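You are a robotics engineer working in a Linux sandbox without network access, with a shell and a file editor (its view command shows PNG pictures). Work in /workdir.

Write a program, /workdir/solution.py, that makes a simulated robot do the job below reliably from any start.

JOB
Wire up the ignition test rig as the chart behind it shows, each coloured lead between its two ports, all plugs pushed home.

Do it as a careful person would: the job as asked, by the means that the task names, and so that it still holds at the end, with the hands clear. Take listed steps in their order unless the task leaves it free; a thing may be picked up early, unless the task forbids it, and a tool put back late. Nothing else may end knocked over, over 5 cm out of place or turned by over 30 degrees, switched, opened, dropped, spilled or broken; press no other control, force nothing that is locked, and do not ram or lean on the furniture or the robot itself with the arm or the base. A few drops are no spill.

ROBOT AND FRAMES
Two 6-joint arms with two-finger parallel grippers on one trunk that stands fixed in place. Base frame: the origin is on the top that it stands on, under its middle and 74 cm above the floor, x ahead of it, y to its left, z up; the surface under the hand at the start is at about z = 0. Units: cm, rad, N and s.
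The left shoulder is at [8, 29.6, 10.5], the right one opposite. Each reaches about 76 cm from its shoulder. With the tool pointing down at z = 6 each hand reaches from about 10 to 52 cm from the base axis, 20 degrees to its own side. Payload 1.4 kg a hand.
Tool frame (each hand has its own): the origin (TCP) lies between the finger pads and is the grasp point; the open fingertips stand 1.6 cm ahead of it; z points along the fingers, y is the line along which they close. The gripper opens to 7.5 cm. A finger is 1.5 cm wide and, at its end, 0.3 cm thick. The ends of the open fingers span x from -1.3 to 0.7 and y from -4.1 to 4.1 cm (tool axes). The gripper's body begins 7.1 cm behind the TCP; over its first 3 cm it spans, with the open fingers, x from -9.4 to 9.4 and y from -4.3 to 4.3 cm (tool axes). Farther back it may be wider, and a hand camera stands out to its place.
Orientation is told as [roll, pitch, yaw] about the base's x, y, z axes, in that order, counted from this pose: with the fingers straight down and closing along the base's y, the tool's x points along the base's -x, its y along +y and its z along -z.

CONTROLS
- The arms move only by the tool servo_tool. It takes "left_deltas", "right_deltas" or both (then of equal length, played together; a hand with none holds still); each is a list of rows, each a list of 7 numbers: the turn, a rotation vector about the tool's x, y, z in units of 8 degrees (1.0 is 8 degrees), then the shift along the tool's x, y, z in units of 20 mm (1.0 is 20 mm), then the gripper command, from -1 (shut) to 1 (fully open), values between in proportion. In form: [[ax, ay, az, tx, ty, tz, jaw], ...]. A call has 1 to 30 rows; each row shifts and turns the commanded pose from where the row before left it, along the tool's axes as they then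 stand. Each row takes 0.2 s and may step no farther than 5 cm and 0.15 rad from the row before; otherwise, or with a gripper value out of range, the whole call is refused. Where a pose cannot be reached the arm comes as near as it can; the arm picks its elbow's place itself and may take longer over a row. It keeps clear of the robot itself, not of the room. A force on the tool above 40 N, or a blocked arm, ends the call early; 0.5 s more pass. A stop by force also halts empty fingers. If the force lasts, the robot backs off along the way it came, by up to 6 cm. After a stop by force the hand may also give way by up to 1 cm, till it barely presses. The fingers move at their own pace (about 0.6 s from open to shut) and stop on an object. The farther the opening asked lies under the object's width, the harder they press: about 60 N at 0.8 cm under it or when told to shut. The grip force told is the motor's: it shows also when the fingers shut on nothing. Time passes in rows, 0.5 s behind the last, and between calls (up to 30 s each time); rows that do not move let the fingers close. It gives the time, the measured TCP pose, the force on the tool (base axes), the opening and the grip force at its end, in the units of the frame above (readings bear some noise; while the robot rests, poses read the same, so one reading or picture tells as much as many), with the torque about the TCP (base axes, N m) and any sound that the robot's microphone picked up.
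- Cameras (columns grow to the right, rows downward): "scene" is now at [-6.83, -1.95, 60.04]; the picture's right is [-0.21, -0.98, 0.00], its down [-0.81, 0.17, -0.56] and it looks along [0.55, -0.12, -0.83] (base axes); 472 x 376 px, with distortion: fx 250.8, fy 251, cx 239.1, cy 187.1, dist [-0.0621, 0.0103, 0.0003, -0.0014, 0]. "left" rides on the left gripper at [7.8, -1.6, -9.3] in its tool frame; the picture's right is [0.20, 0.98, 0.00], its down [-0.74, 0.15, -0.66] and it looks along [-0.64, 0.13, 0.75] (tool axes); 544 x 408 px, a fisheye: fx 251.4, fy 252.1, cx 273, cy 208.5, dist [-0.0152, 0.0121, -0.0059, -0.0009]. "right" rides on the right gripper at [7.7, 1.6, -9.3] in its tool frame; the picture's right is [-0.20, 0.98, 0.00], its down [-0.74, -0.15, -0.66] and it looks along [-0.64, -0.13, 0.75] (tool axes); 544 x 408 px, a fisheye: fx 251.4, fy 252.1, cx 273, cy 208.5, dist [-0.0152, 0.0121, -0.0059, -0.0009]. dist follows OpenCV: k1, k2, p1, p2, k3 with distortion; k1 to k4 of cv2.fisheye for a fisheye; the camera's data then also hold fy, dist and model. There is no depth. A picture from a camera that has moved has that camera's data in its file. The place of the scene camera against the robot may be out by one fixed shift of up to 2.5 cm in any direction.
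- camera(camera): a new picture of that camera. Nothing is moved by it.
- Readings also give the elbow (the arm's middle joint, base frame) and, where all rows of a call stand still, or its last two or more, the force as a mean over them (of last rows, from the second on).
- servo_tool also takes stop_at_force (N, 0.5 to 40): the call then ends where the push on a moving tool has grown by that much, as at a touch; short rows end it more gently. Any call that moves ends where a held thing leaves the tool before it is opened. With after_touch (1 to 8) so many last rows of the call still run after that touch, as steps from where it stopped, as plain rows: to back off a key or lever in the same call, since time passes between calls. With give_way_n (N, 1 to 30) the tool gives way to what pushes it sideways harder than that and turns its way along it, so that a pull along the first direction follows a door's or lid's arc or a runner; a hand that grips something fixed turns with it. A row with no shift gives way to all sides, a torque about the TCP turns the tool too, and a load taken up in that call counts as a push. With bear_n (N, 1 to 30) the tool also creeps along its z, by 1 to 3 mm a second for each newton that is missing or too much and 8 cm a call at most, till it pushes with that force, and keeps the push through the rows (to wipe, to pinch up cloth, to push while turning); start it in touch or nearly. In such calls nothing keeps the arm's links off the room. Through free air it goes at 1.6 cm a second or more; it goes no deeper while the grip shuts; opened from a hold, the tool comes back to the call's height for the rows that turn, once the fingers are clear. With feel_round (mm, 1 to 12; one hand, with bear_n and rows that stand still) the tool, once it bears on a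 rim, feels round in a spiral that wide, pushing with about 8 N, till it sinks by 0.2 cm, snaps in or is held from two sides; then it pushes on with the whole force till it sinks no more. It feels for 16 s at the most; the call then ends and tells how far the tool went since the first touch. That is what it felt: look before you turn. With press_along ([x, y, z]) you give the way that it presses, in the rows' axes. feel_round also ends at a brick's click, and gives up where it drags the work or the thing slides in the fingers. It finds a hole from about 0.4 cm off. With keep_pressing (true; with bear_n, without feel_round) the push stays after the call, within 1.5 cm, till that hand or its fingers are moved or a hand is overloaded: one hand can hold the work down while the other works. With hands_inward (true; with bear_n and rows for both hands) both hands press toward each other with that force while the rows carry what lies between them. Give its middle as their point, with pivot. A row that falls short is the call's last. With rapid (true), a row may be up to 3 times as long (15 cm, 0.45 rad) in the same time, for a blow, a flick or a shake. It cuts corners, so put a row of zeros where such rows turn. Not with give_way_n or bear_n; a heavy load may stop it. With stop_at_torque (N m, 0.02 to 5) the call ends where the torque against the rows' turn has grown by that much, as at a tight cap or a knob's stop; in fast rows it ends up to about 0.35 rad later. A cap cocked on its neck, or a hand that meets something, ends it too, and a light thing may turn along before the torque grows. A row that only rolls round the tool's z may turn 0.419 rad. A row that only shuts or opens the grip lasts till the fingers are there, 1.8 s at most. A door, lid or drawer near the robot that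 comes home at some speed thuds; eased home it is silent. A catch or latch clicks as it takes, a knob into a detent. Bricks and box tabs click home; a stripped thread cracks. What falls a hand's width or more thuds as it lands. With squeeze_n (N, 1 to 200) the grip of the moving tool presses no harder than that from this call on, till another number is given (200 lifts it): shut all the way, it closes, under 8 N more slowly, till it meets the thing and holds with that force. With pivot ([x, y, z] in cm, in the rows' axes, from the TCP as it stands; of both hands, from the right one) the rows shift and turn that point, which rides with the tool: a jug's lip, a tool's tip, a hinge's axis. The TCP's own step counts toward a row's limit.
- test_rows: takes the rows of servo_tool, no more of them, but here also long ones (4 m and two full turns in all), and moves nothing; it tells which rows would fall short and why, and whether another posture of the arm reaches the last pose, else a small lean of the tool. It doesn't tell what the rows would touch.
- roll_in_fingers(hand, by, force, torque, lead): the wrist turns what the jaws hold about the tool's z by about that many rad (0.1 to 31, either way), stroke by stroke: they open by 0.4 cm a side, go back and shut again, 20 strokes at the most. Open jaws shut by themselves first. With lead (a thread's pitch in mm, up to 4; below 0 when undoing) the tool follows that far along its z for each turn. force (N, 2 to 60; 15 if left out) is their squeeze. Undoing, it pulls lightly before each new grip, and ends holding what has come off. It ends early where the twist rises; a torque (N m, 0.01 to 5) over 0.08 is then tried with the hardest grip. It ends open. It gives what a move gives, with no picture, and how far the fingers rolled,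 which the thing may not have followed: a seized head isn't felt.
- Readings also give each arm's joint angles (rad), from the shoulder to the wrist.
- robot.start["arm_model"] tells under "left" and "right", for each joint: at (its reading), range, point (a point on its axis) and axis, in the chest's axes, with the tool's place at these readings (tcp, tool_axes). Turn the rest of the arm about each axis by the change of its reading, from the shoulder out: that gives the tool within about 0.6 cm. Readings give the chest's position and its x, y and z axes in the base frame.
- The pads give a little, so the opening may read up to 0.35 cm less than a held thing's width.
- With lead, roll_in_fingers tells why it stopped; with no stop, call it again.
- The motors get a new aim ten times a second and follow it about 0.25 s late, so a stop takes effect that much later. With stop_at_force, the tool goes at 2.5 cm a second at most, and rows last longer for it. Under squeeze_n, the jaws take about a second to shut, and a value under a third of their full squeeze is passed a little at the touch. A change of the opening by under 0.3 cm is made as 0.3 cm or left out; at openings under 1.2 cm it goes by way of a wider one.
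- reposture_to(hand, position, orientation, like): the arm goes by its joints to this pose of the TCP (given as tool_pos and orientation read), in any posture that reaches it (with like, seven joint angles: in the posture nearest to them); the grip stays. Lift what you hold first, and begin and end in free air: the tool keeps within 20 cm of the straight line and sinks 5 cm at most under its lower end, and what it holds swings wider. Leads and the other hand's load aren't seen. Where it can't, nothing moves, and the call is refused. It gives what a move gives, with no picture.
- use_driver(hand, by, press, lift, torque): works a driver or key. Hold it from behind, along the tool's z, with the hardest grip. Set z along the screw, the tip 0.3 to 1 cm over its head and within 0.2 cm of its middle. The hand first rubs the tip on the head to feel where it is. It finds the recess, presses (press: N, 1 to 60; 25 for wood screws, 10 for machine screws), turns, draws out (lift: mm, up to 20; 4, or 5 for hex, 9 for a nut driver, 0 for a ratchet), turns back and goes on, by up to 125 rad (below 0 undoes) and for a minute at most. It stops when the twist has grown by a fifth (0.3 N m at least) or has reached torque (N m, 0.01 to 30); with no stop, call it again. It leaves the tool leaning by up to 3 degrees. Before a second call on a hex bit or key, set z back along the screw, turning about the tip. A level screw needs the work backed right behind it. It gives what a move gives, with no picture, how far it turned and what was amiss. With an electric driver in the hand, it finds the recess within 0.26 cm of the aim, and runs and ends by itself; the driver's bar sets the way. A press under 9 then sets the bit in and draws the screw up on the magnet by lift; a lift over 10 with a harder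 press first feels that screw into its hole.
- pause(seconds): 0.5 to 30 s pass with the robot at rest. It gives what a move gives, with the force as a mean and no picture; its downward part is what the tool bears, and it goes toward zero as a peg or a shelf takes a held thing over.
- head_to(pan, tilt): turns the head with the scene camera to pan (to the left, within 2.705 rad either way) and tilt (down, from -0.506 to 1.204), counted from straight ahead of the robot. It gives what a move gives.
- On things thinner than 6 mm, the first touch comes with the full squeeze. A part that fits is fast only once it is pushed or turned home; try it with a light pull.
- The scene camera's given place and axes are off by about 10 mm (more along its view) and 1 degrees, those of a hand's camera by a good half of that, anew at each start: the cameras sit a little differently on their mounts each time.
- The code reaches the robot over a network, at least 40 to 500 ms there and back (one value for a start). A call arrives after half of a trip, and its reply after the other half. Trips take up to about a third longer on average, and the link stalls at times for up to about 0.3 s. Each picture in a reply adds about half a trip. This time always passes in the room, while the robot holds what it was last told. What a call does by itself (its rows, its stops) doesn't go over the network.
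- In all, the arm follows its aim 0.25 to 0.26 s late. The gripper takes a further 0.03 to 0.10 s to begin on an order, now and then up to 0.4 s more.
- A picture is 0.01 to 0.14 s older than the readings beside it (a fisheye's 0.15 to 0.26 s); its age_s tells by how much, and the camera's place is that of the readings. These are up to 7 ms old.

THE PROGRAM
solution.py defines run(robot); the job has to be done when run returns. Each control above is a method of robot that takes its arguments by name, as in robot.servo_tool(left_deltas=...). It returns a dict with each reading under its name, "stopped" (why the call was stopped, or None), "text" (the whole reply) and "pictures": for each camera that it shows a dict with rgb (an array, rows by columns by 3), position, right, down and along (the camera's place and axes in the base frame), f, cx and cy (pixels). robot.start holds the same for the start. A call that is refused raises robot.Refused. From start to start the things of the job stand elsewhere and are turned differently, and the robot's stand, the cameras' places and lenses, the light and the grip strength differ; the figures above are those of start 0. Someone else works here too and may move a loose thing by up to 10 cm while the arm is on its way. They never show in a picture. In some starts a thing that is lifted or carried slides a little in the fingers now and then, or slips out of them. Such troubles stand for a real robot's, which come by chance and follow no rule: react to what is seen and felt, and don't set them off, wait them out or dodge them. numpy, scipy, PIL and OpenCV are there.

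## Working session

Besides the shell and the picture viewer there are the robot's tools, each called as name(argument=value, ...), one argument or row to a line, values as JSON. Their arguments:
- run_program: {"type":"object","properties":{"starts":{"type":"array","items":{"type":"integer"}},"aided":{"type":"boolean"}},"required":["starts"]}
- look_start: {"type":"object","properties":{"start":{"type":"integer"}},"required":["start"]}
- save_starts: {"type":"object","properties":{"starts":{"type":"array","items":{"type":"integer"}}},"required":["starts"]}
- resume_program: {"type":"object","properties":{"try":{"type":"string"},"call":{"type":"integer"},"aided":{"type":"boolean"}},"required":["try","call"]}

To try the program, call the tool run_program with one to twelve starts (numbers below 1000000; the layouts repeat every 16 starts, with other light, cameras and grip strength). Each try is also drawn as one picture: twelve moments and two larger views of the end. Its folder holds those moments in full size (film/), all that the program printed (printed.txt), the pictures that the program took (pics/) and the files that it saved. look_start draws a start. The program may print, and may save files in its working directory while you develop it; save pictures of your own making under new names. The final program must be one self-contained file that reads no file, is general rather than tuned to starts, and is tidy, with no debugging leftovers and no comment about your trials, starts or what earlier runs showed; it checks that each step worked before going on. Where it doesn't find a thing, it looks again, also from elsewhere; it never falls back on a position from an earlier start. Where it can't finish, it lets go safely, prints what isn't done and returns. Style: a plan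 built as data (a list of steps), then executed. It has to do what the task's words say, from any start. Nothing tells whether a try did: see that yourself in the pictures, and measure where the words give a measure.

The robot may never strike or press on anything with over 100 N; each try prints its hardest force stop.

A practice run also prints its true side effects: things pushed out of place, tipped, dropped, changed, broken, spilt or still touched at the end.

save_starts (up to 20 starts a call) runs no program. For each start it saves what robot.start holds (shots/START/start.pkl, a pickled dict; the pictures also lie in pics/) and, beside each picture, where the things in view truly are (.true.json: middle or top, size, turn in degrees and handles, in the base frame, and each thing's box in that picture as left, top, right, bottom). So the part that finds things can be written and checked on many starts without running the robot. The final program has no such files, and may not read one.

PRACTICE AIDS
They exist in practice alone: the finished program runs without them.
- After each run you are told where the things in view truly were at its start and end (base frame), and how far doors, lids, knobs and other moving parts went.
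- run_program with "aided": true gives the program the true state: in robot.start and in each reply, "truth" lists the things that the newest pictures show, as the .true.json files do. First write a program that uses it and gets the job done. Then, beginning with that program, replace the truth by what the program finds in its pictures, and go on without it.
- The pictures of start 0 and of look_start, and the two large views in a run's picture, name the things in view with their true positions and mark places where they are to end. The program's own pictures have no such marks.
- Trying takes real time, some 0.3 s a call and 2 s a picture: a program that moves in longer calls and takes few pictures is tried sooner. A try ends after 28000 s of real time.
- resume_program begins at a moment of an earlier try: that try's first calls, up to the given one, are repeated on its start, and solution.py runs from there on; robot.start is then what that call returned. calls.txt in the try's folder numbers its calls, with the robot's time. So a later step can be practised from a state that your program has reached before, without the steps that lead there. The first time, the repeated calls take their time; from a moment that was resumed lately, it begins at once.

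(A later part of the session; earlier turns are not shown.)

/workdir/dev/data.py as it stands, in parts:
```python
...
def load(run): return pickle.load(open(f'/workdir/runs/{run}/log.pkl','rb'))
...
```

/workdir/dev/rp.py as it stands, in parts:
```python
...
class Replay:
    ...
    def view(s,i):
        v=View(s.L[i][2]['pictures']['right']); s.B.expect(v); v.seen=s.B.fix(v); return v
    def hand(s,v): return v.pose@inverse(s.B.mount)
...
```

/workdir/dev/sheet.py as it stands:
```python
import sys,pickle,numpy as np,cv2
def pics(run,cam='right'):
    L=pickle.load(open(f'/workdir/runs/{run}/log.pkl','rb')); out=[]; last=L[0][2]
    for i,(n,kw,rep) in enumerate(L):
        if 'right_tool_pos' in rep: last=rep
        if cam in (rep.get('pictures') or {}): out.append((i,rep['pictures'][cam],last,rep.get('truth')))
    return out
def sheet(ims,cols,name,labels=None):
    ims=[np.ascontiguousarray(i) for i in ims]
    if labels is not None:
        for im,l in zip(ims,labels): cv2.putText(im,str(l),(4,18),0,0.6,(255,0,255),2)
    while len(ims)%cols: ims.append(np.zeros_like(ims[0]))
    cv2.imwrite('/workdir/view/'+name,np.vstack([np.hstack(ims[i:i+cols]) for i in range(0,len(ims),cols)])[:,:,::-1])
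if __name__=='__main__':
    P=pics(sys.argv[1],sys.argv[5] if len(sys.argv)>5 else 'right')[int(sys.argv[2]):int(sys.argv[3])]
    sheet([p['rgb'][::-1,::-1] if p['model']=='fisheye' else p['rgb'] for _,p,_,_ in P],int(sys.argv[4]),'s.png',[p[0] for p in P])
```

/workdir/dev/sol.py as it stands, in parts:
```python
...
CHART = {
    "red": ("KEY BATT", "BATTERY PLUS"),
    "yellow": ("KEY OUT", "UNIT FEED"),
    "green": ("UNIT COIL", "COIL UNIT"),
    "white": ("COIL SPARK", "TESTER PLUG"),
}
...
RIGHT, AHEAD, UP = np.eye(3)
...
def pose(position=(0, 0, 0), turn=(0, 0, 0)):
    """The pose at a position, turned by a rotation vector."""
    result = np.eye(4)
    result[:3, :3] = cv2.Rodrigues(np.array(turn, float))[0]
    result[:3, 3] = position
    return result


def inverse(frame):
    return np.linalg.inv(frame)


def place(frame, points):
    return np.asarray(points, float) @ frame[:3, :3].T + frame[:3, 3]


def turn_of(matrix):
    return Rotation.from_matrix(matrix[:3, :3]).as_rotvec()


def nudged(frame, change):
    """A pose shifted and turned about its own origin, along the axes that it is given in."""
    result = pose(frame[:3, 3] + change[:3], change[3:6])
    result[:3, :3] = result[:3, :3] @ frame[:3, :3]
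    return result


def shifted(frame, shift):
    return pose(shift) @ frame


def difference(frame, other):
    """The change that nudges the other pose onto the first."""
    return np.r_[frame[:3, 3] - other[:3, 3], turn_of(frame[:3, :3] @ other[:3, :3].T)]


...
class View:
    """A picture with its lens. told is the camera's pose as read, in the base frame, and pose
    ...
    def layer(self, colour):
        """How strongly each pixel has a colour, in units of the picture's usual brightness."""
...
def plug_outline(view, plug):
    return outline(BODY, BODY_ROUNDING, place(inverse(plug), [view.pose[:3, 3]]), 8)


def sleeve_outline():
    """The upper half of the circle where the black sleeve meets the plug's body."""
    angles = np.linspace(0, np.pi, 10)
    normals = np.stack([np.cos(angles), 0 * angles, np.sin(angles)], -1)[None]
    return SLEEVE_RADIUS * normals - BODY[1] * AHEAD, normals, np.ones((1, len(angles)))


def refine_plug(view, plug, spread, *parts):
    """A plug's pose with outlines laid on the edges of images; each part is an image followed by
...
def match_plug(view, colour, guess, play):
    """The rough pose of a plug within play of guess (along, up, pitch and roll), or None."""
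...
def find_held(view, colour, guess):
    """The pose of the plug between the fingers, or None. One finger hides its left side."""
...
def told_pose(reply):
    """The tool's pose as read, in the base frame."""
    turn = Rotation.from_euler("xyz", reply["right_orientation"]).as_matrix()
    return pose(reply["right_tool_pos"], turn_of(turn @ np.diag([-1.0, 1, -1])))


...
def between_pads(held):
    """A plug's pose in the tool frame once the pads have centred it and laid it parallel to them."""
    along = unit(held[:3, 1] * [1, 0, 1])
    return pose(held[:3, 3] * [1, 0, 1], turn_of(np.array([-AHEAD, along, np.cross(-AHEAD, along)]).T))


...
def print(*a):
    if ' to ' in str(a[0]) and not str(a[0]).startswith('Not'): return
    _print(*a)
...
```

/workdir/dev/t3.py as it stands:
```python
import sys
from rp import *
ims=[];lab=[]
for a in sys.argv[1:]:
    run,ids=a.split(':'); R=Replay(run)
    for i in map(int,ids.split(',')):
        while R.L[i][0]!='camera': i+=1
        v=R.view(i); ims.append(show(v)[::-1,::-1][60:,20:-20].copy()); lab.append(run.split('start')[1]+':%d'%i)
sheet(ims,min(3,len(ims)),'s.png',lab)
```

```bash
cd /workdir/dev; cp /tmp/final_026.py ../solution.py; python sm.py '027*'
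```

```text
027_start37 yellow-first clean: 11/-0.02 14/0.01 14/-0.08 20/-0.05
   y:OUT @280 pick(-18 -5 -32) roll40 p snap14 gap=-0.07 
   y:FEED @345 pick(2 -22 -72 grip 40 0 -20) !356:the plug has slipped lay(-3.80,-7.00) @375 pick(-3 -4 -0) p snap20 gap=-0.03 
   r:BATT @431 pick(-28 -11 -11 grip 25 0 0) !442:the plug has to be taken anew lay(-25.00,-7.00) @462 pick(-24 -6 -6) p snap23 gap=0.01 
   r:PLUS @523 pick(-8 -11 -75) blocked !536:the plug is gone @572 pick(-9 -10 -41) p snap23 gap=0.04 
027_start40 clean: 11/-0.04 14/0.00 11/-0.07 20/0.00 20/-0.06
   r:BATT @248 pick(-14 -20 23 grip 40 0 20) p snap17 gap=0.00 
   r:PLUS @291 pick(-7 -10 -54) p @340 pick(-14 -2 23 grip 40 -10 0) p snap20 gap=-0.01 
   y:OUT @440 pick(-35 -6 23 grip 40 10 0) p snap17 gap=-0.06 
027_start42 clean: 11/-0.04 17/0.01 20/-0.01 20/-0.01 20/-0.06
   g:UNIT @144 pick(31 -5 3 grip 40 -10 0) p !158:the plug has slid in the fingers lay(30.50,-7.00) @178 pick(30 -6 -2) p snap14 gap=-0.10 
   r:BATT @284 pick(-16 -13 -18 grip 40 0 -20) p snap14 gap=0.04 
   y:OUT @391 pick(-30 -5 -8 grip 40 0 20) p snap17 gap=-0.00 
027_start43 clean: 11/-0.05 11/0.01 17/0.00 20/-0.03 14/0.01 20/-0.05 14/-0.06
   g:UNIT @141 pick(36 -7 9 grip 40 -10 -20) p snap11 gap=-0.10 
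027_start44 clean: 11/-0.06 14/-0.01 17/-0.00 14/-0.08 17/-0.03 17/-0.01 23/-0.02 14/-0.01
027_start53 yellow-first clean: 11/-0.06 17/0.02 14/-0.11 20/-0.00 17/0.03
   y:OUT @259 pick(-18 -5 -32) roll30 p STOPreach, approached as far as the arm can: row 1 (row 1: the arm would meet the robot's body !278:the arm was stopped lay(-25.00,-7.00) @324 pick(-24 -5 -5) roll40 p snap17 gap=-0.02 
   y:FEED @389 pick(1 -22 -70 grip 40 0 -20) p p p p p p !543:the pin does not find the port lay(-3.80,-7.00) @561 pick(-3 -4 0) p snap20 gap=-0.04 
   r:BATT @614 pick(-28 -11 -11 grip 25 0 0) !624:the plug has to be taken anew lay(-25.00,-7.00) @642 pick(-24 -7 -4) p snap20 gap=0.01 
027_start69 yellow-first clean: 11/-0.04 11/0.01 11/-0.09 20/-0.00
   y:OUT @260 pick(-18 -5 -33) roll40 p snap14 gap=-0.05 
   y:FEED @327 pick(2 -22 -71 grip 40 0 -20) p snap20 gap=-0.07 
   r:BATT @385 pick(-28 -11 -11 grip 25 0 0) !396:the plug has to be taken anew lay(-25.00,-7.00) @414 pick(-25 -7 -7) p snap17 gap=-0.02 
   r:PLUS @482 pick(-8 -11 -77) !485:the plug is gone @521 pick(-8 -11 -79) flanked p snap14 gap=0.06 
027_start1013 yellow-first clean: 14/-0.05 14/0.00 14/-0.06 23/-0.03 17/0.02
   y:OUT @277 pick(-18 -5 -34) roll40 p snap11 gap=-0.04 
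   y:FEED @341 pick(2 -22 -70 grip 40 0 -20) !352:the plug has slipped lay(-3.80,-7.00) @372 pick(-3 -4 -1) p snap20 gap=-0.05 
   r:BATT @430 pick(-28 -11 -11 grip 40 10 20) !446:another lead is caught on the plug lay(-25.00,-7.00) @467 pick(-24 -6 -9) p snap23 gap=0.01 
```

```bash
cd /workdir/dev; awk '$1>=385 && $1<=470' ../runs/027_start53/notes.txt | grep -v "cand\|settle" | cut -c1-170 | head -70; echo; awk '$1>=341 && $1<=357' ../runs/027_start1013/notes.txt | grep -v "settle" | cut -c1-170; python t3.py 027_start53:389,398,404,408,425,440 027_start1013:341,349,355
```

```text
 389 PICK yellow [1.81 -22.45] -70.01 grip [ 40   0 -20]
 390    look 1 [-0.03 -0.04 -0.31] [-0.55 0.33 -0.00]
 390    plug [0.50 -22.98 0.60] [-0.00 -0.00 -72.64] truth [1.60 -23.12 0.60] -116.00 90
 393       touch 4 -0.21 stopped in row 11 
 395 closed 1.12
 398 DRAWN -2.00
 400 CARRY 0
 401    look 13 [-0.03 -0.03 0.05] [0.02 -0.15 0.15]
 401    match yellow level 0.43 coarse [0.02 -0.22] [-5.14 -0.01] like 0.88
 401    moved 2.42 3.63
 401    plug [-2.21 -4.94 4.91] [-3.01 0.66 -0.25] truth [-2.20 -4.48 4.70] -47.00 89
 401 probe 0.00 0.00
 402    held 43.72 -0.69 -0.10
 405    look 13 [0.14 -0.07 0.01] [-0.03 -0.13 -0.07]
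 405    match yellow level 0.47 coarse [0.01 -0.10] [-0.26 0.01] like 1.03
 405    moved 0.19 -0.30
 405    plug [-3.65 -3.54 4.18] [-0.13 0.01 -0.43] truth [-3.60 -3.05 4.00] -46.00 92
 405    held 43.72 -0.69 -0.10
 412    look 12 [0.14 -0.13 -0.01] [-0.09 -0.20 -0.09]
 412    match yellow level 0.44 coarse [0.01 -0.12] [-1.02 0.00] like 0.98
 412    moved 0.12 -0.04
 412    plug [-3.91 -3.22 4.34] [-0.06 0.19 0.01] truth [-3.95 -2.69 4.10] -45.00 92
 414       in 0.20 [-0.05 -0.30 -0.07] [-0.04 0.10 0.33]
 415       in 0.60 [-0.06 -0.62 -0.03] [-1.08 0.10 0.26]
 416    push 4 False [-0.11 -1.25 0.10] [-2.41 1.11 -0.35] 1.09 [-7.30 -6.90 6.80]
 417    push 8 False [-0.12 -1.08 0.14] [-2.13 1.33 -0.32] 1.09 [-10.90 -8.60 7.00]
 418    look 11 [0.14 -0.25 -0.05] [-0.18 -0.25 -0.11]
 418    match yellow level 0.50 coarse [0.01 -0.08] [1.50 0.00] like 0.96
 418    moved 0.15 -2.36
 418    plug [-3.91 -2.55 4.30] [-2.10 1.38 -0.43] truth [-3.94 -1.98 4.10] -45.00 92
 419    push 0 False [-0.10 -1.30 0.05] [-2.67 1.21 -0.43] 1.09 [-5.10 -6.30 8.60]
 419 probe 0.00 0.00
 420    held 43.72 -0.69 -0.10
 427    look 12 [0.12 0.00 0.09] [0.09 -0.14 -0.06]
 427    match yellow level 0.25 coarse [-0.00 -0.25] [-10.82 0.01] like 0.95
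 427    moved 0.90 10.69
 427    plug [-3.90 -2.54 4.64] [2.43 0.27 -0.01] truth [-3.87 -2.05 4.30] -45.00 87
 427    held 43.72 -0.69 -0.10
 434    look 11 [-0.02 0.04 0.13] [0.16 -0.06 0.16]
 434    match yellow level 0.26 coarse [-0.00 -0.26] [-10.90 0.02] like 0.95
 434    moved 0.92 10.97
 434    plug [-3.90 -2.55 4.64] [2.22 0.02 -0.05] truth [-3.87 -2.05 4.30] -45.00 87
 441       in 0.20 [-0.08 -0.08 0.19] [0.79 0.33 0.44]
 442       in 0.60 [-0.18 -0.47 -0.08] [-0.42 0.41 0.22]
 443    push 4 False [-0.03 -1.30 -0.03] [3.75 0.70 0.43] 1.09 [-3.30 -1.70 4.80]
 444    push 8 False [-0.04 -1.26 0.03] [4.15 0.39 0.11] 1.09 [-5.20 -1.70 1.30]
 445    look 11 [-0.04 -0.08 0.01] [-0.03 -0.13 0.22]
 445    match yellow level 0.48 coarse [0.00 -0.16] [-2.98 0.01] like 1.05
 445    moved 0.15 2.35
 445    plug [-3.89 -2.58 4.28] [4.05 0.44 0.13] truth [-3.87 -2.05 4.10] -44.00 93
 446    push 0 False [0.03 -1.51 -0.18] [3.67 0.36 0.49] 1.09 [4.70 6.60 -0.90]
 446 probe 0.00 0.20
 447    held 43.72 -0.69 -0.10
 453    look 12 [0.14 -0.08 0.02] [-0.03 -0.17 -0.13]
 453    match yellow level 0.38 coarse [-0.00 -0.18] [-4.62 0.02] like 1.07
 453    moved 0.10 3.54
 453    plug [-3.64 -3.51 4.37] [-0.10 -0.00 -0.37] truth [-3.67 -2.97 4.10] -45.00 88
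 453    held 43.72 -0.69 -0.10
 460    look 12 [0.08 -0.11 -0.03] [-0.12 -0.21 0.03]
 460    match yellow level 0.39 coarse [-0.00 -0.18] [-4.64 0.02] like 1.00
 460    moved 0.19 3.34
 460    plug [-3.87 -3.40 4.51] [-0.41 0.30 0.18] truth [-3.88 -2.90 4.20] -44.00 88
 466       in 0.20 [-0.10 -0.83 -0.20] [-1.91 -0.03 -0.26]
 467       in 0.60 [-0.09 -1.20 -0.18] [-2.60 0.10 -0.32]
 468    push 4 False [0.08 -1.52 0.05] [-2.31 1.69 -0.09] 1.09 [-2.20 -0.30 -2.10]
 469    push 8 False [0.05 -1.11 0.07] [-2.20 1.82 -0.14] 1.09 [-10.10 -7.20 -0.70]
 470    look 12 [-0.03 -0.23 -0.10] [-0.25 -0.19 0.17]
 470    match yellow level 0.42 coarse [0.01 -0.12] [0.55 0.02] like 0.97
 470    moved 0.15 -1.34
 470    plug [-3.89 -2.61 4.39] [-2.27 1.92 -0.11] truth [-3.94 -2.12 4.20] -45.00 91

 341 PICK yellow [2.11 -22.09] -70.26 grip [ 40   0 -20]
 342    look 1 [-0.01 -0.07 -0.37] [-0.65 0.34 -0.06]
 342    cand yellow [0.73 -22.79] -73.19 0.94 [0.00 1.19]
 342    cand yellow [6.69 -1.65] -10.26 0.77 [0.02 1.35]
 342    plug [0.73 -22.79 0.60] [-0.00 -0.00 -73.19] truth [1.77 -22.93 0.60] -116.00 90
 344       touch 4 -0.18 stopped in row 10 
 346 closed 1.09
 349 DRAWN -2.00
 351 CARRY 0
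 352    look 12 [0.00 -0.05 0.05] [0.02 -0.18 0.13]
 352    match yellow level 0.28 coarse [0.03 -0.27] [-7.90 0.01] like 0.67
 352 TROUBLE the plug has slipped
 354 LAY -3.80 -7.00 39.81
 355    look 10 [0.06 -0.07 0.05] [0.03 -0.19 0.07]
 357       touch 4 0.51 stopped in row 6 (
```

View /workdir/view/s.png

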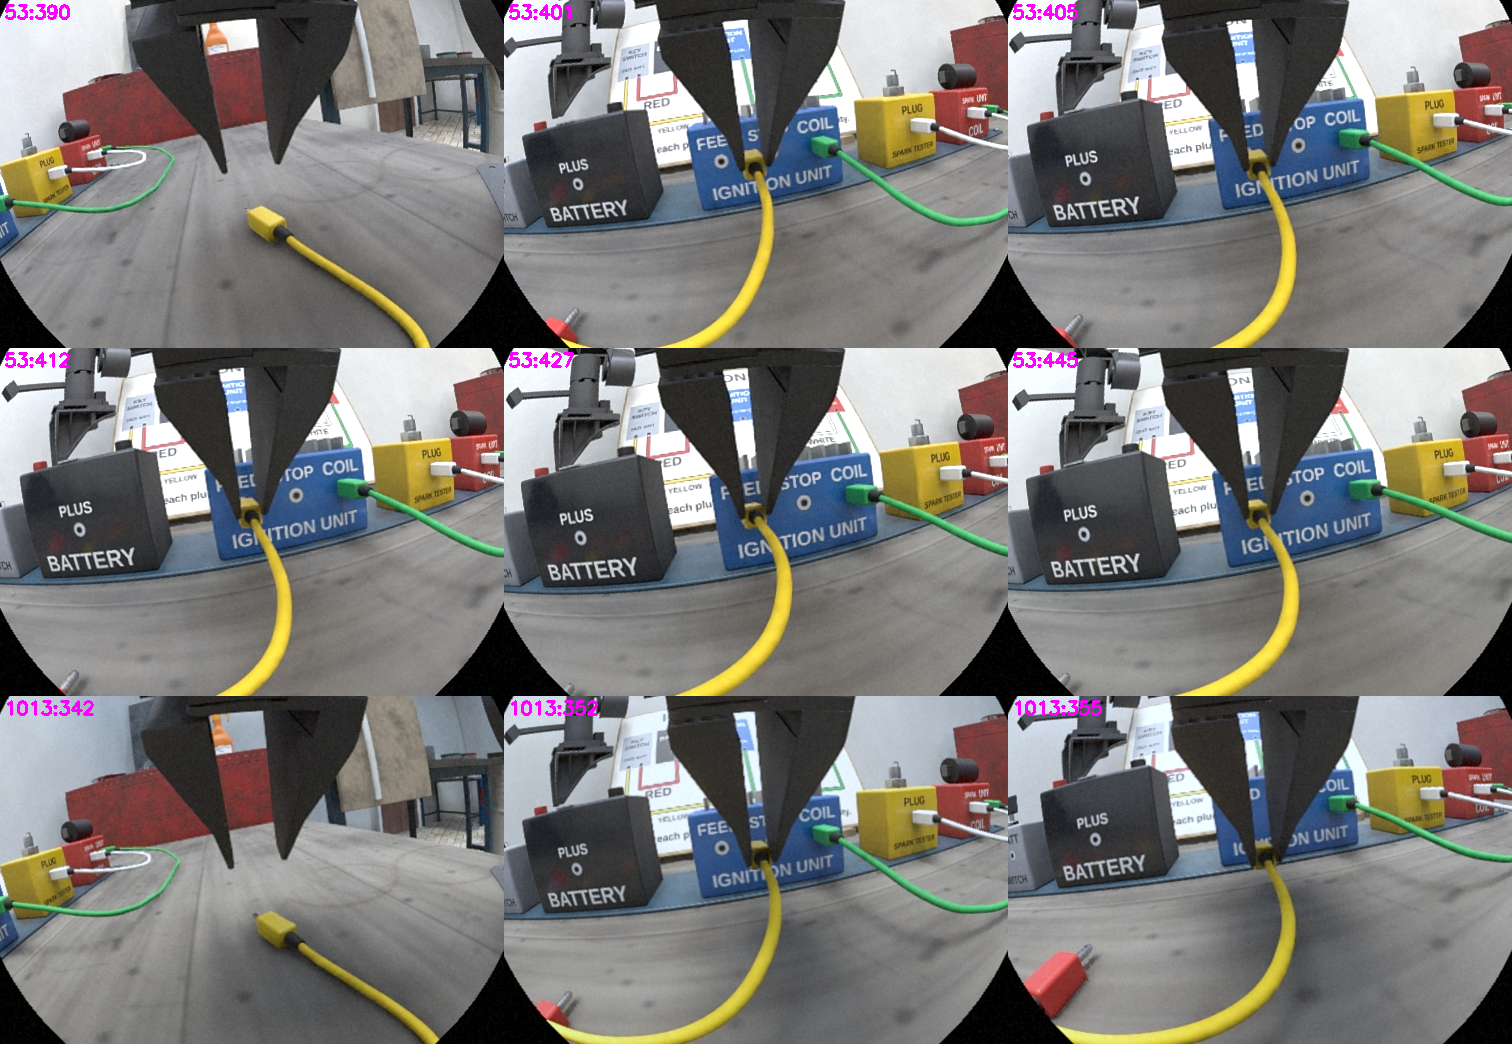

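```bash
cd /workdir/dev; ls ../runs | grep -E "^02[0-7]" | tr '\n' ' '; echo; python - <<'E'
import pickle
L,X,b=pickle.load(open('/workdir/runs/027_start53/log.pkl','rb'))
for t in L[405][2]['truth']: print({k:v for k,v in t.items() if k not in('box','boxes')})
E
grep INSPECT -B1 ../runs/027_start53/notes.txt | grep plug | head -8
```

```text
020_start0 020_start1 020_start10 020_start12 020_start13 020_start15 020_start2 020_start4 020_start5 020_start6 020_start8 020_start9 021_start9 022_start12 022_start13 022_start18 022_start19 022_start23 022_start25 022_start27 022_start30 022_start9 023_start30 024_start30 025_start16 025_start17 025_start20 025_start21 025_start22 025_start24 025_start26 025_start28 025_start29 025_start30 025_start31 025_start46 026_start1008 026_start1009 026_start1010 026_start1011 026_start1012 026_start1013 026_start1014 026_start1015 026_start1017 026_start1021 026_start1022 026_start1023 027_start1013 027_start37 027_start40 027_start42 027_start43 027_start44 027_start53 027_start69 
{'name': 'red lead', 'centre': [10.3, -9.5, 0.3], 'corners': [[5.9, -4.4, 0.2], [14.8, -14.8, 0.2], [18.2, -13.5, 0.6], [8.3, -1.1, 0.6]], 'top_z': 0.6}
{'name': 'red plug', 'centre': [10.2, 0.2, 0.6], 'size': [1.2, 1.2, 5.0], 'yaw': -55.0, 'tilt': 90, 'foot_top_z': [0.0, 1.2]}
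{'name': 'red plug', 'centre': [20.1, -12.1, 0.6], 'size': [1.2, 1.2, 5.0], 'yaw': -53.0, 'tilt': 90, 'foot_top_z': [0.0, 1.2]}
{'name': 'yellow lead', 'centre': [17.6, -7.0, 2.1], 'corners': [[8.7, 2.3, 2.8], [25.1, -17.2, 2.5], [31.9, -12.6, 3.9], [13.5, 7.9, 4.2]], 'top_z': 4.2}
{'name': 'yellow plug', 'centre': [15.1, 9.5, 4.2], 'size': [1.2, 1.2, 5.0], 'yaw': -45.0, 'tilt': 90, 'foot_top_z': [3.3, 5.1]}
{'name': 'yellow plug', 'centre': [33.6, -11.0, 4.0], 'size': [1.2, 1.2, 5.0], 'yaw': -46.0, 'tilt': 92, 'foot_top_z': [3.3, 4.7]}
{'name': 'green lead', 'centre': [42.7, -31.6, 1.8], 'corners': [[38.1, -16.8, 4.1], [33.6, -23.2, 2.1], [50.8, -40.9, 2.1], [56.3, -34.9, 4.2]], 'top_z': 4.2}
{'name': 'green plug', 'centre': [39.7, -15.1, 4.2], 'size': [1.2, 1.2, 5.0], 'yaw': -45.0, 'tilt': 91, 'foot_top_z': [3.6, 4.8]}
{'name': 'green plug', 'centre': [57.9, -33.3, 4.2], 'size': [1.2, 1.2, 5.0], 'yaw': -45.0, 'tilt': 90, 'foot_top_z': [3.6, 4.8]}
{'name': 'white lead', 'centre': [46.3, -31.6, 3.3], 'corners': [[45.7, -24.3, 4.2], [42.3, -29.7, 3.1], [48.7, -35.6, 3.2], [53.5, -32.1, 4.2]], 'top_z': 4.2}
{'name': 'white plug', 'centre': [47.3, -22.7, 4.2], 'size': [1.2, 1.2, 5.0], 'yaw': -45.0, 'tilt': 90, 'foot_top_z': [3.6, 4.8]}
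{'name': 'white plug', 'centre': [55.1, -30.5, 4.2], 'size': [1.2, 1.2, 5.0], 'yaw': -44.0, 'tilt': 90, 'foot_top_z': [3.6, 4.8]}
  72    plug [25.51 -1.24 4.20] [-0.69 0.46 0.04] truth [25.41 -1.99 4.20] -45.00 89
 114    plug [14.52 -1.32 4.22] [-0.21 -1.94 -0.65] truth [14.38 -1.85 4.20] -45.00 90
 169    plug [29.53 -1.19 4.20] [-0.39 -1.60 -0.43] truth [29.37 -2.04 4.20] -45.00 89
 214    plug [3.80 -1.30 4.21] [-0.49 -2.59 -0.27] truth [3.63 -1.72 4.20] -45.00 91
 367    plug [-31.02 -1.28 4.22] [-0.27 42.55 0.02] truth [-31.16 -1.29 4.20] -44.00 91
 597    plug [-3.79 -1.26 4.22] [0.15 3.98 0.37] truth [-3.86 -1.63 4.20] -45.00 90
 679    plug [-26.96 -1.31 4.22] [-0.20 -1.98 -0.42] truth [-27.06 -1.34 4.20] -45.00 91
 726    plug [-15.97 -1.33 4.22] [0.01 -1.41 -0.72] truth [-16.17 -1.48 4.20] -45.00 91
```

```bash
cd /workdir/dev; cat > y2.py <<'E'
import glob,pickle,re,sys,numpy as np
from sol import *
np.set_printoptions(suppress=True,linewidth=200,precision=2)
rows=[]
for d in sorted(sum([glob.glob(f'/workdir/runs/{a}') for a in sys.argv[1:]],[])):
    try: L,X,b=pickle.load(open(d+'/log.pkl','rb'))
    except Exception: continue
    n=int(d.split('start')[1]); rig=pose((37.75,-11.75,0) if n%16==5 else (41.3,-15.3,0),(0,0,-np.pi/4))
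    notes=open(d+'/notes.txt').read().split('\n'); X={i:(c,p) for i,c,p,h in X}
    def err(i):
        c,p=X[i]; tr=[t for t in L[i][2].get('truth') or [] if t['name']==c+' plug']
        if not tr: return np.full(3,np.nan)
        t=min((place(inverse(rig),t['centre']) for t in tr),key=lambda t:np.linalg.norm(t-p[:3,3]))
        return place(inverse(p),t)-(0,0.2,0)
    st=None
    for l in notes:
        w=l.split()
        if len(w)<2: continue
        if w[1]=='PICK': st=dict(run=d.split('/')[-1],i=int(w[0]),colour=w[2],ph=0)
        if st is None: continue
        if st['ph']==0:
            if w[1]=='look': st['marks']=int(w[2])
            if w[1]=='plug': st['e']=err(int(w[0])); st['at']=X[int(w[0])][1][:2,3]; st['yaw']=np.degrees(turn_of(X[int(w[0])][1])[2]); st['k']=int(w[0])
            if w[1]=='touch': st['touch']=float(w[3]); st['f']=int(w[2])
            if w[1]=='closed': st['ph']=1
        elif w[1]=='plug': st['h']=err(int(w[0])); rows.append(st); st=None
        elif w[1]=='TROUBLE': st['h']=np.full(3,np.nan); rows.append(st); st=None
pickle.dump(rows,open('/tmp/picks.pkl','wb'))
print(len(rows))
for lo,hi in((0,2),(3,5),(6,8),(9,11),(12,30)):
    R=[r for r in rows if lo<=r['marks']<=hi]
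    if not R: continue
    e=np.array([r['e'] for r in R]); h=np.array([r['h'] for r in R]); t=np.array([r['touch'] for r in R])
    print(lo,hi,len(R),'pick',np.nanmean(e,0),np.nanstd(e,0),'held',np.nanmean(h,0),np.nanstd(h,0),'touch %.2f %.2f'%(t.mean(),t.std()))
for r in rows:
    if abs(r['e'][1])>0.35 or not abs(r['h'][1])<0.3: print(r['run'],r['i'],r['colour'],r['at'],round(r['yaw']),'marks',r['marks'],'touch',r['touch'],r['f'],r['e'],r['h'])
E
python y2.py '020*' '022*' '025*' '027*'
```

```text
367
0 2 13 pick [-0.2   0.5   0.02] [0.23 0.74 0.05] held [ 0.08  0.51 -0.11] [0.06 0.3  0.05] touch 0.18 0.34
3 5 45 pick [-0.05 -0.08  0.05] [0.08 0.36 0.23] held [ 0.01  0.12 -0.04] [0.04 0.24 0.11] touch 0.18 0.15
6 8 66 pick [-0.01 -0.11  0.  ] [0.12 0.19 0.02] held [-0.01  0.04 -0.07] [0.05 0.18 0.08] touch 0.29 0.16
9 11 102 pick [-0.06 -0.15  0.02] [0.11 0.27 0.08] held [-0.01 -0.04 -0.04] [0.04 0.26 0.1 ] touch 0.28 0.12
12 30 141 pick [-0.03 -0.04  0.01] [0.08 0.11 0.03] held [-0.    0.03 -0.05] [0.04 0.12 0.04] touch 0.22 0.09
020_start0 38 white [29.44 -5.15] 11 marks 7 touch -0.02 12 [ 0.04  0.14 -0.  ] [ 0.03  0.41 -0.06]
020_start1 131 green [35.41 -5.77] 10 marks 4 touch 0.09 12 [-0.07  0.15  0.  ] [ 0.03  0.37 -0.05]
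020_start1 358 red [ -8.2  -10.96] -55 marks 9 touch 0.71 12 [-0.22 -0.4   0.  ] [-0.05 -0.14 -0.01]
020_start10 231 red [-16.39 -13.57] -17 marks 14 touch 0.41 4 [-0.23 -0.21  0.1 ] [-0.07 -0.3   0.01]
020_start12 385 red [ -9.44 -13.9 ] -61 marks 11 touch 0.44 12 [-0.22 -0.36  0.  ] [-0.08 -0.09  0.02]
020_start13 294 red [-19.01 -13.83] 2 marks 13 touch 0.48 12 [-0.31 -0.43 -0.  ] [-0.08 -0.07 -0.06]
020_start13 338 red [ -8.25 -10.71] -52 marks 10 touch 0.43 12 [-0.22 -0.42  0.  ] [-0.01 -0.15 -0.05]
020_start15 236 red [-27.24 -12.49] 15 marks 12 touch 0.49 12 [-0.12 -0.42 -0.  ] [-0.07 -0.23 -0.12]
020_start2 443 yellow [-32.3  -12.38] 12 marks 2 touch 0.65 12 [-0.04  0.03  0.  ] [nan nan nan]
020_start4 397 yellow [  6.96 -10.14] -58 marks 6 touch 0.37 4 [-0.25 -0.42  0.1 ] [-0.03 -0.36  0.38]
020_start4 523 red [-8.06 -8.37] -41 marks 9 touch 0.39 4 [-0.23 -0.37  0.  ] [-0.04 -0.12 -0.07]
020_start5 136 green [32.77 -6.15] 10 marks 3 touch 0.03 12 [0.03 0.15 0.  ] [ 0.03  0.35 -0.03]
020_start5 334 yellow [  0.83 -22.73] -74 marks 1 touch -0.24 4 [-0.18  1.34  0.  ] [nan nan nan]
020_start5 432 red [-27.94 -11.1 ] -11 marks 2 touch 0.43 12 [ 0.   -0.13 -0.  ] [nan nan nan]
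020_start8 271 red [-15.29 -20.86] 24 marks 13 touch 0.28 4 [ 0.27 -0.16  0.  ] [nan nan nan]
020_start8 345 red [ -7.02 -11.87] -60 marks 9 touch 0.43 12 [-0.41 -1.49  0.4 ] [-0.04 -1.4   0.51]
020_start9 159 green [22.14 -4.9 ] 32 marks 6 touch 0.06 12 [0.05 0.04 0.  ] [nan nan nan]
020_start9 206 green [28.65 -3.5 ] -4 marks 4 touch 0.05 12 [-0.36 -1.33  0.7 ] [nan nan nan]
020_start9 253 green [27.88 -3.78] -4 marks 5 touch 0.06 12 [-0.04 -1.8   1.4 ] [-0.12 -1.16  0.45]
020_start9 419 red [-28.47 -11.19] -4 marks 10 touch 0.41 4 [-0.02 -0.39 -0.  ] [ 0.03 -0.1  -0.08]
022_start12 328 red [ -9.49 -14.67] -66 marks 10 touch 0.43 12 [-0.2 -0.4  0. ] [ 0.   -0.05 -0.07]
022_start13 81 white [ 7.51 -7.67] 33 marks 16 touch 0.04 12 [-0.01 -0.06  0.1 ] [nan nan nan]
022_start13 116 white [11.61 -5.95] -3 marks 13 touch 0.34 12 [-0.02 -0.05 -0.  ] [nan nan nan]
022_start13 347 red [-18.99 -13.85] 1 marks 11 touch 0.45 12 [-0.32 -0.41 -0.  ] [-0.07 -0.2  -0.05]
022_start13 393 red [ -8.37 -11.26] -54 marks 10 touch 0.45 12 [-0.21 -0.45  0.  ] [-0.05 -0.24  0.  ]
022_start18 404 yellow [-32.5  -12.23] 12 marks 7 touch 0.46 12 [ 0.13 -0.16  0.  ] [nan nan nan]
022_start19 276 red [ -8.83 -10.51] -44 marks 9 touch 0.6 12 [-0.2  -0.62 -0.  ] [-0.06 -0.39 -0.02]
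022_start19 338 yellow [-31.86  -8.38] -2 marks 7 touch 0.45 12 [ 0.12 -0.37  0.  ] [-0.04 -0.21 -0.2 ]
022_start23 152 green [ 32.43 -10.84] 18 marks 3 touch 0.13 12 [0.07 0.17 0.  ] [ 0.01  0.32 -0.06]
022_start25 156 green [22.15 -4.89] 32 marks 7 touch 0.37 8 [0.04 0.03 0.  ] [-0.2   0.33 -0.29]
022_start25 269 red [-28.48 -11.16] -3 marks 10 touch 0.41 4 [-0.   -0.42 -0.  ] [-0.05 -0.29 -0.  ]
022_start25 313 red [-10.22 -11.03] -39 marks 9 touch 0.44 12 [-0.09 -0.36 -0.  ] [-0.05 -0.29 -0.03]
022_start30 287 red [ -9.84 -17.9 ] -88 marks 6 touch 0.43 12 [-0.24 -0.54 -0.  ] [-0.05 -0.26 -0.01]
022_start30 530 yellow [-1.45 -1.95] -104 marks 0 touch 0.07 4 [-0.88 -0.1   0.2 ] [nan nan nan]
022_start9 157 green [22.15 -4.92] 31 marks 6 touch 0.04 12 [0.06 0.06 0.  ] [-0.11  0.43 -0.3 ]
022_start9 264 red [-28.47 -11.21] -3 marks 11 touch 0.39 4 [-0.02 -0.37 -0.  ] [ 0.   -0.18 -0.11]
025_start16 128 green [  0.14 -12.98] -3 marks 16 touch 0.15 4 [-0.   -0.09  0.  ] [nan nan nan]
025_start16 158 green [ 3.85 -6.21] -9 marks 12 touch 0.14 4 [-0.07  0.07  0.  ] [nan nan nan]
025_start16 187 green [ 5.96 -7.3 ] -11 marks 14 touch 0.13 4 [-0.06  0.02  0.  ] [nan nan nan]
025_start16 353 red [-10.86  -9.44] -27 marks 10 touch 0.29 4 [-0.17 -0.4   0.1 ] [-0.02 -0.19 -0.06]
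025_start17 150 green [35.43 -5.68] 10 marks 4 touch 0.07 12 [-0.1   0.06  0.  ] [-0.01  0.34 -0.07]
025_start17 420 red [ -8.3  -10.85] -53 marks 9 touch 0.71 12 [-0.08 -0.38 -0.  ] [-0.05 -0.14 -0.08]
025_start20 324 yellow [  6.94 -10.13] -57 marks 5 touch 0.41 4 [-0.23 -0.4   0.1 ] [-0.05 -0.04  0.36]
025_start21 330 yellow [  0.89 -23.05] -75 marks 1 touch -0.22 4 [-0.29  1.38  0.  ] [ 0.11  0.66 -0.17]
025_start24 313 red [ -6.62 -10.52] -55 marks 10 touch 0.39 4 [-0.45 -1.47  0.4 ] [-0.   -1.41  0.61]
025_start26 327 red [ -8.86 -12.45] -57 marks 10 touch 0.29 4 [-0.11 -0.36  0.  ] [-0.06 -0.16 -0.09]
025_start28 42 white [24.07 -9.55] 14 marks 9 touch 0.19 8 [ 0.03  0.01 -0.  ] [-0.02  0.31 -0.09]
025_start28 285 red [ -9.63 -14.78] -66 marks 10 touch 0.39 4 [-0.18 -0.41  0.  ] [-0.03 -0.16 -0.04]
025_start29 309 red [-19.05 -13.83] 1 marks 12 touch 0.37 4 [-0.26 -0.43 -0.  ] [-0.02 -0.2  -0.03]
025_start29 354 red [ -8.28 -11.2 ] -55 marks 10 touch 0.34 4 [-0.12 -0.45  0.  ] [-0.09 -0.28  0.03]
025_start30 286 red [ -9.77 -18.02] -86 marks 6 touch 0.67 12 [-0.31 -0.66  0.1 ] [-0.06 -0.46  0.03]
025_start31 246 red [-27.27 -12.39] 15 marks 12 touch 0.54 12 [-0.11 -0.52 -0.  ] [-0.05 -0.33 -0.12]
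025_start31 403 yellow [-34.05  -8.45] 15 marks 6 touch 0.55 12 [-0.04 -0.22  0.  ] [nan nan nan]
025_start31 440 yellow [-29.94  -7.72] -1 marks 5 touch 0.49 12 [-0.04 -0.4  -0.  ] [-0.06 -0.17 -0.14]
025_start46 39 white [31.68 -4.76] 0 marks 8 touch 0.06 12 [-0.07  0.11 -0.  ] [ 0.04  0.32 -0.08]
025_start46 292 red [ -9.52 -18.19] -83 marks 6 touch 0.73 12 [-0.45 -0.81  0.1 ] [-0.08 -0.31  0.06]
027_start1013 341 yellow [  0.73 -22.79] -73 marks 1 touch -0.18 4 [-0.18  1.46  0.  ] [nan nan nan]
027_start1013 430 red [-28.05 -11.05] -10 marks 11 touch 0.44 12 [ 0.11 -0.16  0.  ] [nan nan nan]
027_start1013 512 red [ -8.   -10.08] -50 marks 6 touch 0.39 4 [-0.21 -0.38 -0.  ] [-0.   -0.01 -0.09]
027_start37 345 yellow [  0.65 -23.34] -75 marks 1 touch -0.12 4 [-0.3   1.48  0.  ] [nan nan nan]
027_start37 431 red [-27.84 -10.98] -10 marks 2 touch 0.55 12 [-0.08 -0.27  0.  ] [nan nan nan]
027_start40 91 white [  8.54 -11.72] 44 marks 8 touch 0.14 8 [ 0.15  0.13 -0.  ] [ 0.06  0.31 -0.06]
027_start40 291 red [ -6.92 -10.41] -52 marks 10 touch 0.36 4 [-0.26 -1.08  0.5 ] [-0.14 -0.89  0.18]
027_start42 39 white [22.75 -7.69] 6 marks 14 touch 0.11 8 [-0.02  0.07 -0.  ] [ 0.02  0.33 -0.04]
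027_start53 132 green [32.77 -6.13] 11 marks 3 touch -0.0 12 [0.03 0.13 0.  ] [ 0.03  0.31 -0.08]
027_start53 389 yellow [  0.5  -22.98] -73 marks 1 touch -0.21 4 [-0.1   1.38  0.  ] [ 0.15  0.93 -0.15]
027_start53 614 red [-27.86 -11.  ] -10 marks 2 touch 0.41 12 [-0.06 -0.24 -0.  ] [nan nan nan]
027_start69 133 green [32.78 -6.15] 12 marks 4 touch 0.15 8 [0.03 0.15 0.  ] [-0.01  0.34 -0.11]
027_start69 327 yellow [  1.6  -22.86] -72 marks 0 touch 0.12 4 [-0.44  0.57  0.  ] [ 0.01  0.17 -0.05]
027_start69 385 red [-27.86 -11.05] -10 marks 2 touch 0.69 12 [-0.07 -0.2   0.  ] [nan nan nan]
```

```bash
cd /workdir/dev; cat > y3.py <<'E'
# collect first-watch cases with truth
import glob,pickle,sys
from rp import *
out=[]
for d in sorted(sum([glob.glob(f'/workdir/runs/{a}') for a in sys.argv[1:]],[])):
    run=d.split('/')[-1]
    try: R=Replay(run)
    except Exception: continue
    n=int(d.split('start')[1]); rig=pose((37.75,-11.75,0) if n%16==5 else (41.3,-15.3,0),(0,0,-np.pi/4))
    X={i:(c,p,h) for i,c,p,h in R.X}; ph=0
    for l in R.notes:
        w=l.split()
        if len(w)<2: continue
        if w[1]=='PICK': ph=1; colour=w[2]; k=0; first=int(w[0])
        elif ph==1 and w[1]=='plug': kp=int(w[0])
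        elif ph==1 and w[1]=='closed': ph=2; kc=int(w[0])
        elif ph==2 and w[1]=='match' and k<3:
            i=int(w[0]); rep=R.L[i][2]
            tr=[t for t in rep.get('truth') or [] if t['name']==colour+' plug']
            v=R.view(i); hand=R.hand(v)
            if tr:
                t=min(tr,key=lambda t:np.linalg.norm(place(inverse(rig),t['centre'])-hand[:3,3]))
                out.append(dict(run=run,i=i,k=k,colour=colour,pic=rep['pictures']['right'],pose=v.pose,hand=hand,est=X[i][1] if i in X else None,centre=place(inverse(rig),t['centre']),tilt=t['tilt'],yaw=t['yaw'],first=first,kp=kp,kc=kc))
            k+=1
        elif w[1] in('TROUBLE','INSPECT'): ph=0
pickle.dump(out,open('/tmp/held.pkl','wb')); print(len(out))
E
time python y3.py '020*' '022*' '025*' '027*'; ls -la /tmp/held.pkl
```

```text
1019
-rw-r--r-- 1 agent agent 679613793 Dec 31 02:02 /tmp/held.pkl
real	1m11.294s
user	1m8.827s
sys	0m2.051s
```

```bash
cd /workdir/dev; cat > y4.py <<'E'
import pickle,sys
from sol import *
np.set_printoptions(suppress=True,linewidth=200,precision=2)
C=[c for c in pickle.load(open('/tmp/held.pkl','rb')) if c['est'] is not None and c['k']==0]
def err(p,c): return place(inverse(p),c['centre'])-(0,0.2,0)
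def refine(view,colour,plug,spread):
    points, normals, weights = plug_outline(view, plug)
    top = normals[..., 2] > 0.3
    return refine_plug(view, plug, spread,
                       (view.rgb, points, normals, weights * top),
                       (view.layer(colour), points, normals, weights * ~top * (normals[..., 0] > -0.5)),
                       (-view.layer("bright"), *sleeve_outline()))
res=[]
for c in C:
    v=View(c['pic']); v.pose=c['pose']; p=c['est']; r=[err(p,c)[1]]
    for sx in(0.03,0.01,0.1):
        q=p
        for _ in range(2): q=refine(v,c['colour'],q,[sx,1.5,0.5,0.05,0.005,0.002])
        r.append(err(q,c)[1])
    res.append(r)
    if abs(r[0])>0.45: print(c['run'],c['i'],c['colour'],np.array(r))
res=np.array(res); pickle.dump(res,open('/tmp/y4.pkl','wb'))
for col in CHART:
    m=np.array([c['colour']==col for c in C]); print(col,m.sum(),np.median(res[m],0),res[m].std(0),np.quantile(np.abs(res[m]-np.median(res[m],0)),0.95,axis=0))
E
time python y4.py
```

```text
020_start8 357 red [-1.4  -0.1  -0.22  0.02]
020_start9 268 green [-1.16 -1.26 -1.41 -0.96]
025_start21 342 yellow [0.66 0.41 0.5  0.16]
025_start24 323 red [-1.41 -0.04 -0.09  0.07]
025_start30 300 red [-0.46 -0.14 -0.37  0.  ]
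027_start40 304 red [-0.89 -0.16 -0.6   0.08]
027_start53 401 yellow [0.93 0.42 0.73 0.17]
red 91 [-0.09 -0.   -0.04  0.02] [0.24 0.12 0.14 0.15] [0.33 0.2  0.22 0.27]
yellow 88 [0.02 0.07 0.06 0.08] [0.16 0.13 0.13 0.14] [0.22 0.24 0.19 0.24]
green 85 [0.12 0.13 0.13 0.12] [0.19 0.19 0.2  0.18] [0.24 0.21 0.22 0.24]
white 83 [0.14 0.15 0.15 0.12] [0.11 0.12 0.1  0.18] [0.19 0.25 0.2  0.4 ]
real	1m14.666s
user	1m14.098s
sys	0m0.571s
```

```bash
cd /workdir/dev; cat > y5.py <<'E'
# add the prior at closing to the first-watch cases
import pickle,re
from rp import *
C=pickle.load(open('/tmp/held.pkl','rb')); R=None; out=[]
for c in C:
    if R is None or R.name!=c['run']: R=Replay(c['run']); R.name=c['run']; X={i:(cc,p,h) for i,cc,p,h in R.X}
    if c['k']==0:
        v=R.view(c['kp']); e=difference(R.hand(v),R.B.hand(v.told@inverse(R.B.told_mount)))
        j=c['kc']-1
        while 'right_tool_pos' not in R.L[j][2]: j-=1
        where=nudged(R.B.hand(told_pose(R.L[j][2])),e); plug=X[c['kp']][1]
        sink=0.65*abs(where[2,1])
        c['held0']=between_pads(inverse(where)@shifted(plug,sink*UP))
    else:
        prev=[i for i in X if i<c['i']][-1]; c['held0']=X[prev][2]
    c['pic']={k:v for k,v in c['pic'].items()}
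    out.append(c)
pickle.dump(out,open('/tmp/held.pkl','wb'))
E
python y5.py; cat > y6.py <<'E'
import pickle,sys
from multiprocessing import Pool
from sol import *
import sol
np.set_printoptions(suppress=True,linewidth=200,precision=2)
K=eval(sys.argv[1]); SH=eval(sys.argv[2]); STEP=int(sys.argv[3]); names=sys.argv[4].split(',')
C=[c for c in pickle.load(open('/tmp/held.pkl','rb')) if c['k'] in K]
C=[c for n,c in enumerate(C) if n%STEP==0 or c['est'] is None or abs((place(inverse(c['est']),c['centre']))[1]-.2)>.45]
def err(p,c): return np.full(4,np.nan) if p is None else np.r_[place(inverse(p),c['centre'])-(0,0.2,0), np.degrees(np.arcsin(p[2,1]))-(90-c['tilt'])]
def refine(view,colour,plug,across,along):
    points, normals, weights = plug_outline(view, plug)
    top = normals[..., 2] > 0.3
    return refine_plug(view, plug, [across,along,0.2+along/4*(along>.2),0.05,0.005,0.002],
                       (view.rgb, points, normals, weights * top),
                       (view.layer(colour), points, normals, weights * ~top * (normals[..., 0] > -0.5)),
                       (-view.layer("bright"), *sleeve_outline()))
def old(v,col,g): return find_held(v,col,g)
def mk(play,across,thr,n=2):
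    def f(v,col,g):
        p=match_plug(v,col,g,[0.03,0.2,0.08,0.002])
        if p is None and play: p=match_plug(v,col,g,[play,0.2,0.08,0.002])
        if p is None: return None
        q=p
        for _ in range(n): q=refine(v,col,q,across,1.5)
        if abs((inverse(g)@q)[1,3])>thr: return q
        return refine(v,col,p,0.03,0.12)
    return f
def mk2(play,across,thr,n=2):
    def f(v,col,g):
        q=match_plug(v,col,g,[play,0.2,0.08,0.002])
        if q is None: return None
        for _ in range(n): q=refine(v,col,q,across,1.5)
        if abs((inverse(g)@q)[1,3])>thr: return q
        return find_held(v,col,g)
    return f
V=dict(old=old,a=mk(0.5,0.1,0.4),b=mk2(0.5,0.1,0.4),c=mk2(0.5,0.1,-1),d=mk2(0.5,0.06,-1),e=mk2(0.5,0.06,-1,1),new=lambda v,c,g:find_held(v,c,g))
def one(c):
    v=View(c['pic']); v.pose=c['pose']; r=[]
    for s in SH:
        g=c['hand']@between_pads(c['held0'])@pose((0,s,-0.45*s))
        r.append([err(V[n](v,c['colour'],g),c) for n in names])
    return r
with Pool(2) as P: res=np.array(P.map(one,C,8))
for si,s in enumerate(SH):
    for ni,n in enumerate(names):
        e=res[:,si,ni]; ok=~np.isnan(e[:,0])
        print('shift',s,n,'none',(~ok).sum(),'of',len(e),'median',np.median(e[ok],0),'q90',np.quantile(np.abs(e[ok]-np.median(e[ok],0)),.9,axis=0),'along>.45:',(np.abs(e[ok,1])>.45).sum(),'up>.25',(np.abs(e[ok,2]+.05)>.25).sum())
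if 0 in SH:
  for c,r in zip(C,res[:,SH.index(0)]):
    if not (np.abs(r[:,1])<.45).all(): print(c['run'],c['i'],c['colour'],r[:,1],r[:,2],r[:,3].round(0))
E
export OMP_NUM_THREADS=1; time python y6.py '[0]' '[0]' 1 old,a,b,c,d,e
```

```text
shift 0 old none 3 of 356 median [-0.    0.05 -0.06 -0.88] q90 [0.06 0.26 0.08 3.56] along>.45: 8 up>.25 7
shift 0 a none 0 of 356 median [ 0.    0.07 -0.06 -0.96] q90 [0.06 0.24 0.08 4.05] along>.45: 6 up>.25 5
shift 0 b none 0 of 356 median [ 0.    0.07 -0.06 -0.97] q90 [0.06 0.23 0.08 4.04] along>.45: 4 up>.25 6
shift 0 c none 0 of 356 median [ 0.    0.1  -0.07 -1.06] q90 [0.06 0.23 0.09 4.16] along>.45: 7 up>.25 7
shift 0 d none 0 of 356 median [ 0.    0.11 -0.07 -1.07] q90 [0.06 0.22 0.09 4.17] along>.45: 9 up>.25 7
shift 0 e none 0 of 356 median [ 0.01  0.13 -0.07 -1.12] q90 [0.06 0.2  0.08 3.9 ] along>.45: 9 up>.25 4
020_start0 51 white [0.41 0.41 0.41 0.74 0.61 0.49] [-0.06 -0.06 -0.06 -0.12 -0.1  -0.08] [ 0.  0.  0. -0. -0. -0.]
020_start4 408 yellow [-0.36 -0.04  0.24  0.24  0.64  0.74] [0.38 0.23 0.54 0.54 0.35 0.3 ] [5. 3. 6. 6. 4. 3.]
020_start4 533 red [-0.12  0.66  0.67  0.67  0.6   0.48] [-0.07 -0.18 -0.18 -0.18 -0.17 -0.16] [-1. -2. -2. -2. -2. -2.]
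020_start5 345 yellow [ nan 0.16 0.16 0.16 0.17 0.2 ] [  nan -0.02 -0.02 -0.02 -0.02 -0.02] [nan -6. -6. -6. -6. -6.]
020_start8 357 red [-1.4  -0.04  0.03  0.03  0.02 -0.02] [ 0.51 -0.09 -0.11 -0.11 -0.1  -0.09] [16.  9.  9.  9.  9.  9.]
020_start9 172 green [0.35 2.24 2.29 2.29 1.67 1.37] [-0.22 -0.68 -0.68 -0.68 -0.54 -0.45] [3. 4. 4. 4. 6. 4.]
020_start9 219 green [-1.04 -2.71 -2.93 -2.93 -1.7  -1.31] [0.08 0.15 0.21 0.21 0.22 0.17] [-27. -26. -25. -25. -24. -24.]
020_start9 268 green [-1.16 -1.16  0.25  0.25  0.27  0.3 ] [ 0.45  0.45 -0.32 -0.32 -0.32 -0.33] [20. 20.  9.  9.  9.  9.]
022_start9 169 green [0.43 0.43 0.43 0.78 0.74 0.65] [-0.3  -0.3  -0.3  -0.37 -0.36 -0.33] [1. 1. 1. 0. 0. 0.]
025_start20 334 yellow [-0.04 -0.04  0.3   0.3   0.33  0.71] [ 0.36  0.36  0.17  0.17  0.16 -0.03] [9. 9. 8. 8. 8. 5.]
025_start21 342 yellow [0.66 0.14 0.12 0.12 0.13 0.16] [-0.17 -0.06 -0.06 -0.06 -0.06 -0.07] [-3. -1. -1. -1. -1. -1.]
025_start21 465 red [-0.11  0.81  0.32  0.32  0.48  0.57] [ 0.41 -0.14  0.28  0.28  0.21  0.16] [1. 7. 5. 5. 4. 4.]
025_start24 323 red [-1.41  0.03  0.13  0.13  0.12  0.1 ] [ 0.61 -0.07 -0.1  -0.1  -0.1  -0.09] [18. 10. 10. 10. 10. 10.]
025_start30 300 red [-0.46  0.01  0.01  0.01  0.   -0.02] [ 0.03 -0.07 -0.08 -0.08 -0.07 -0.07] [-4. -5. -5. -5. -5. -5.]
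027_start1013 352 yellow [ nan 0.17 0.17 0.17 0.18 0.21] [  nan -0.12 -0.12 -0.12 -0.12 -0.12] [nan -5. -5. -5. -5. -5.]
027_start1013 522 red [-0.01  0.55  0.54  0.54  0.53  0.47] [-0.09 -0.21 -0.21 -0.21 -0.2  -0.19] [1. 0. 0. 0. 0. 0.]
027_start37 356 yellow [ nan 0.16 0.16 0.16 0.17 0.2 ] [  nan -0.08 -0.08 -0.08 -0.08 -0.08] [nan -5. -5. -5. -5. -5.]
027_start40 53 white [0.29 0.29 0.29 0.57 0.51 0.4 ] [-0.05 -0.05 -0.05 -0.09 -0.08 -0.06] [-0. -0. -0. -0. -0. -0.]
027_start40 304 red [-0.89  0.08  0.08  0.08  0.08  0.06] [ 0.18 -0.06 -0.06 -0.06 -0.06 -0.06] [8. 6. 6. 6. 6. 6.]
027_start53 401 yellow [0.93 0.16 0.16 0.16 0.17 0.23] [-0.15 -0.03 -0.03 -0.03 -0.03 -0.04] [-4. -3. -3. -3. -3. -3.]
real	2m4.788s
user	4m4.537s
sys	0m0.899s
```

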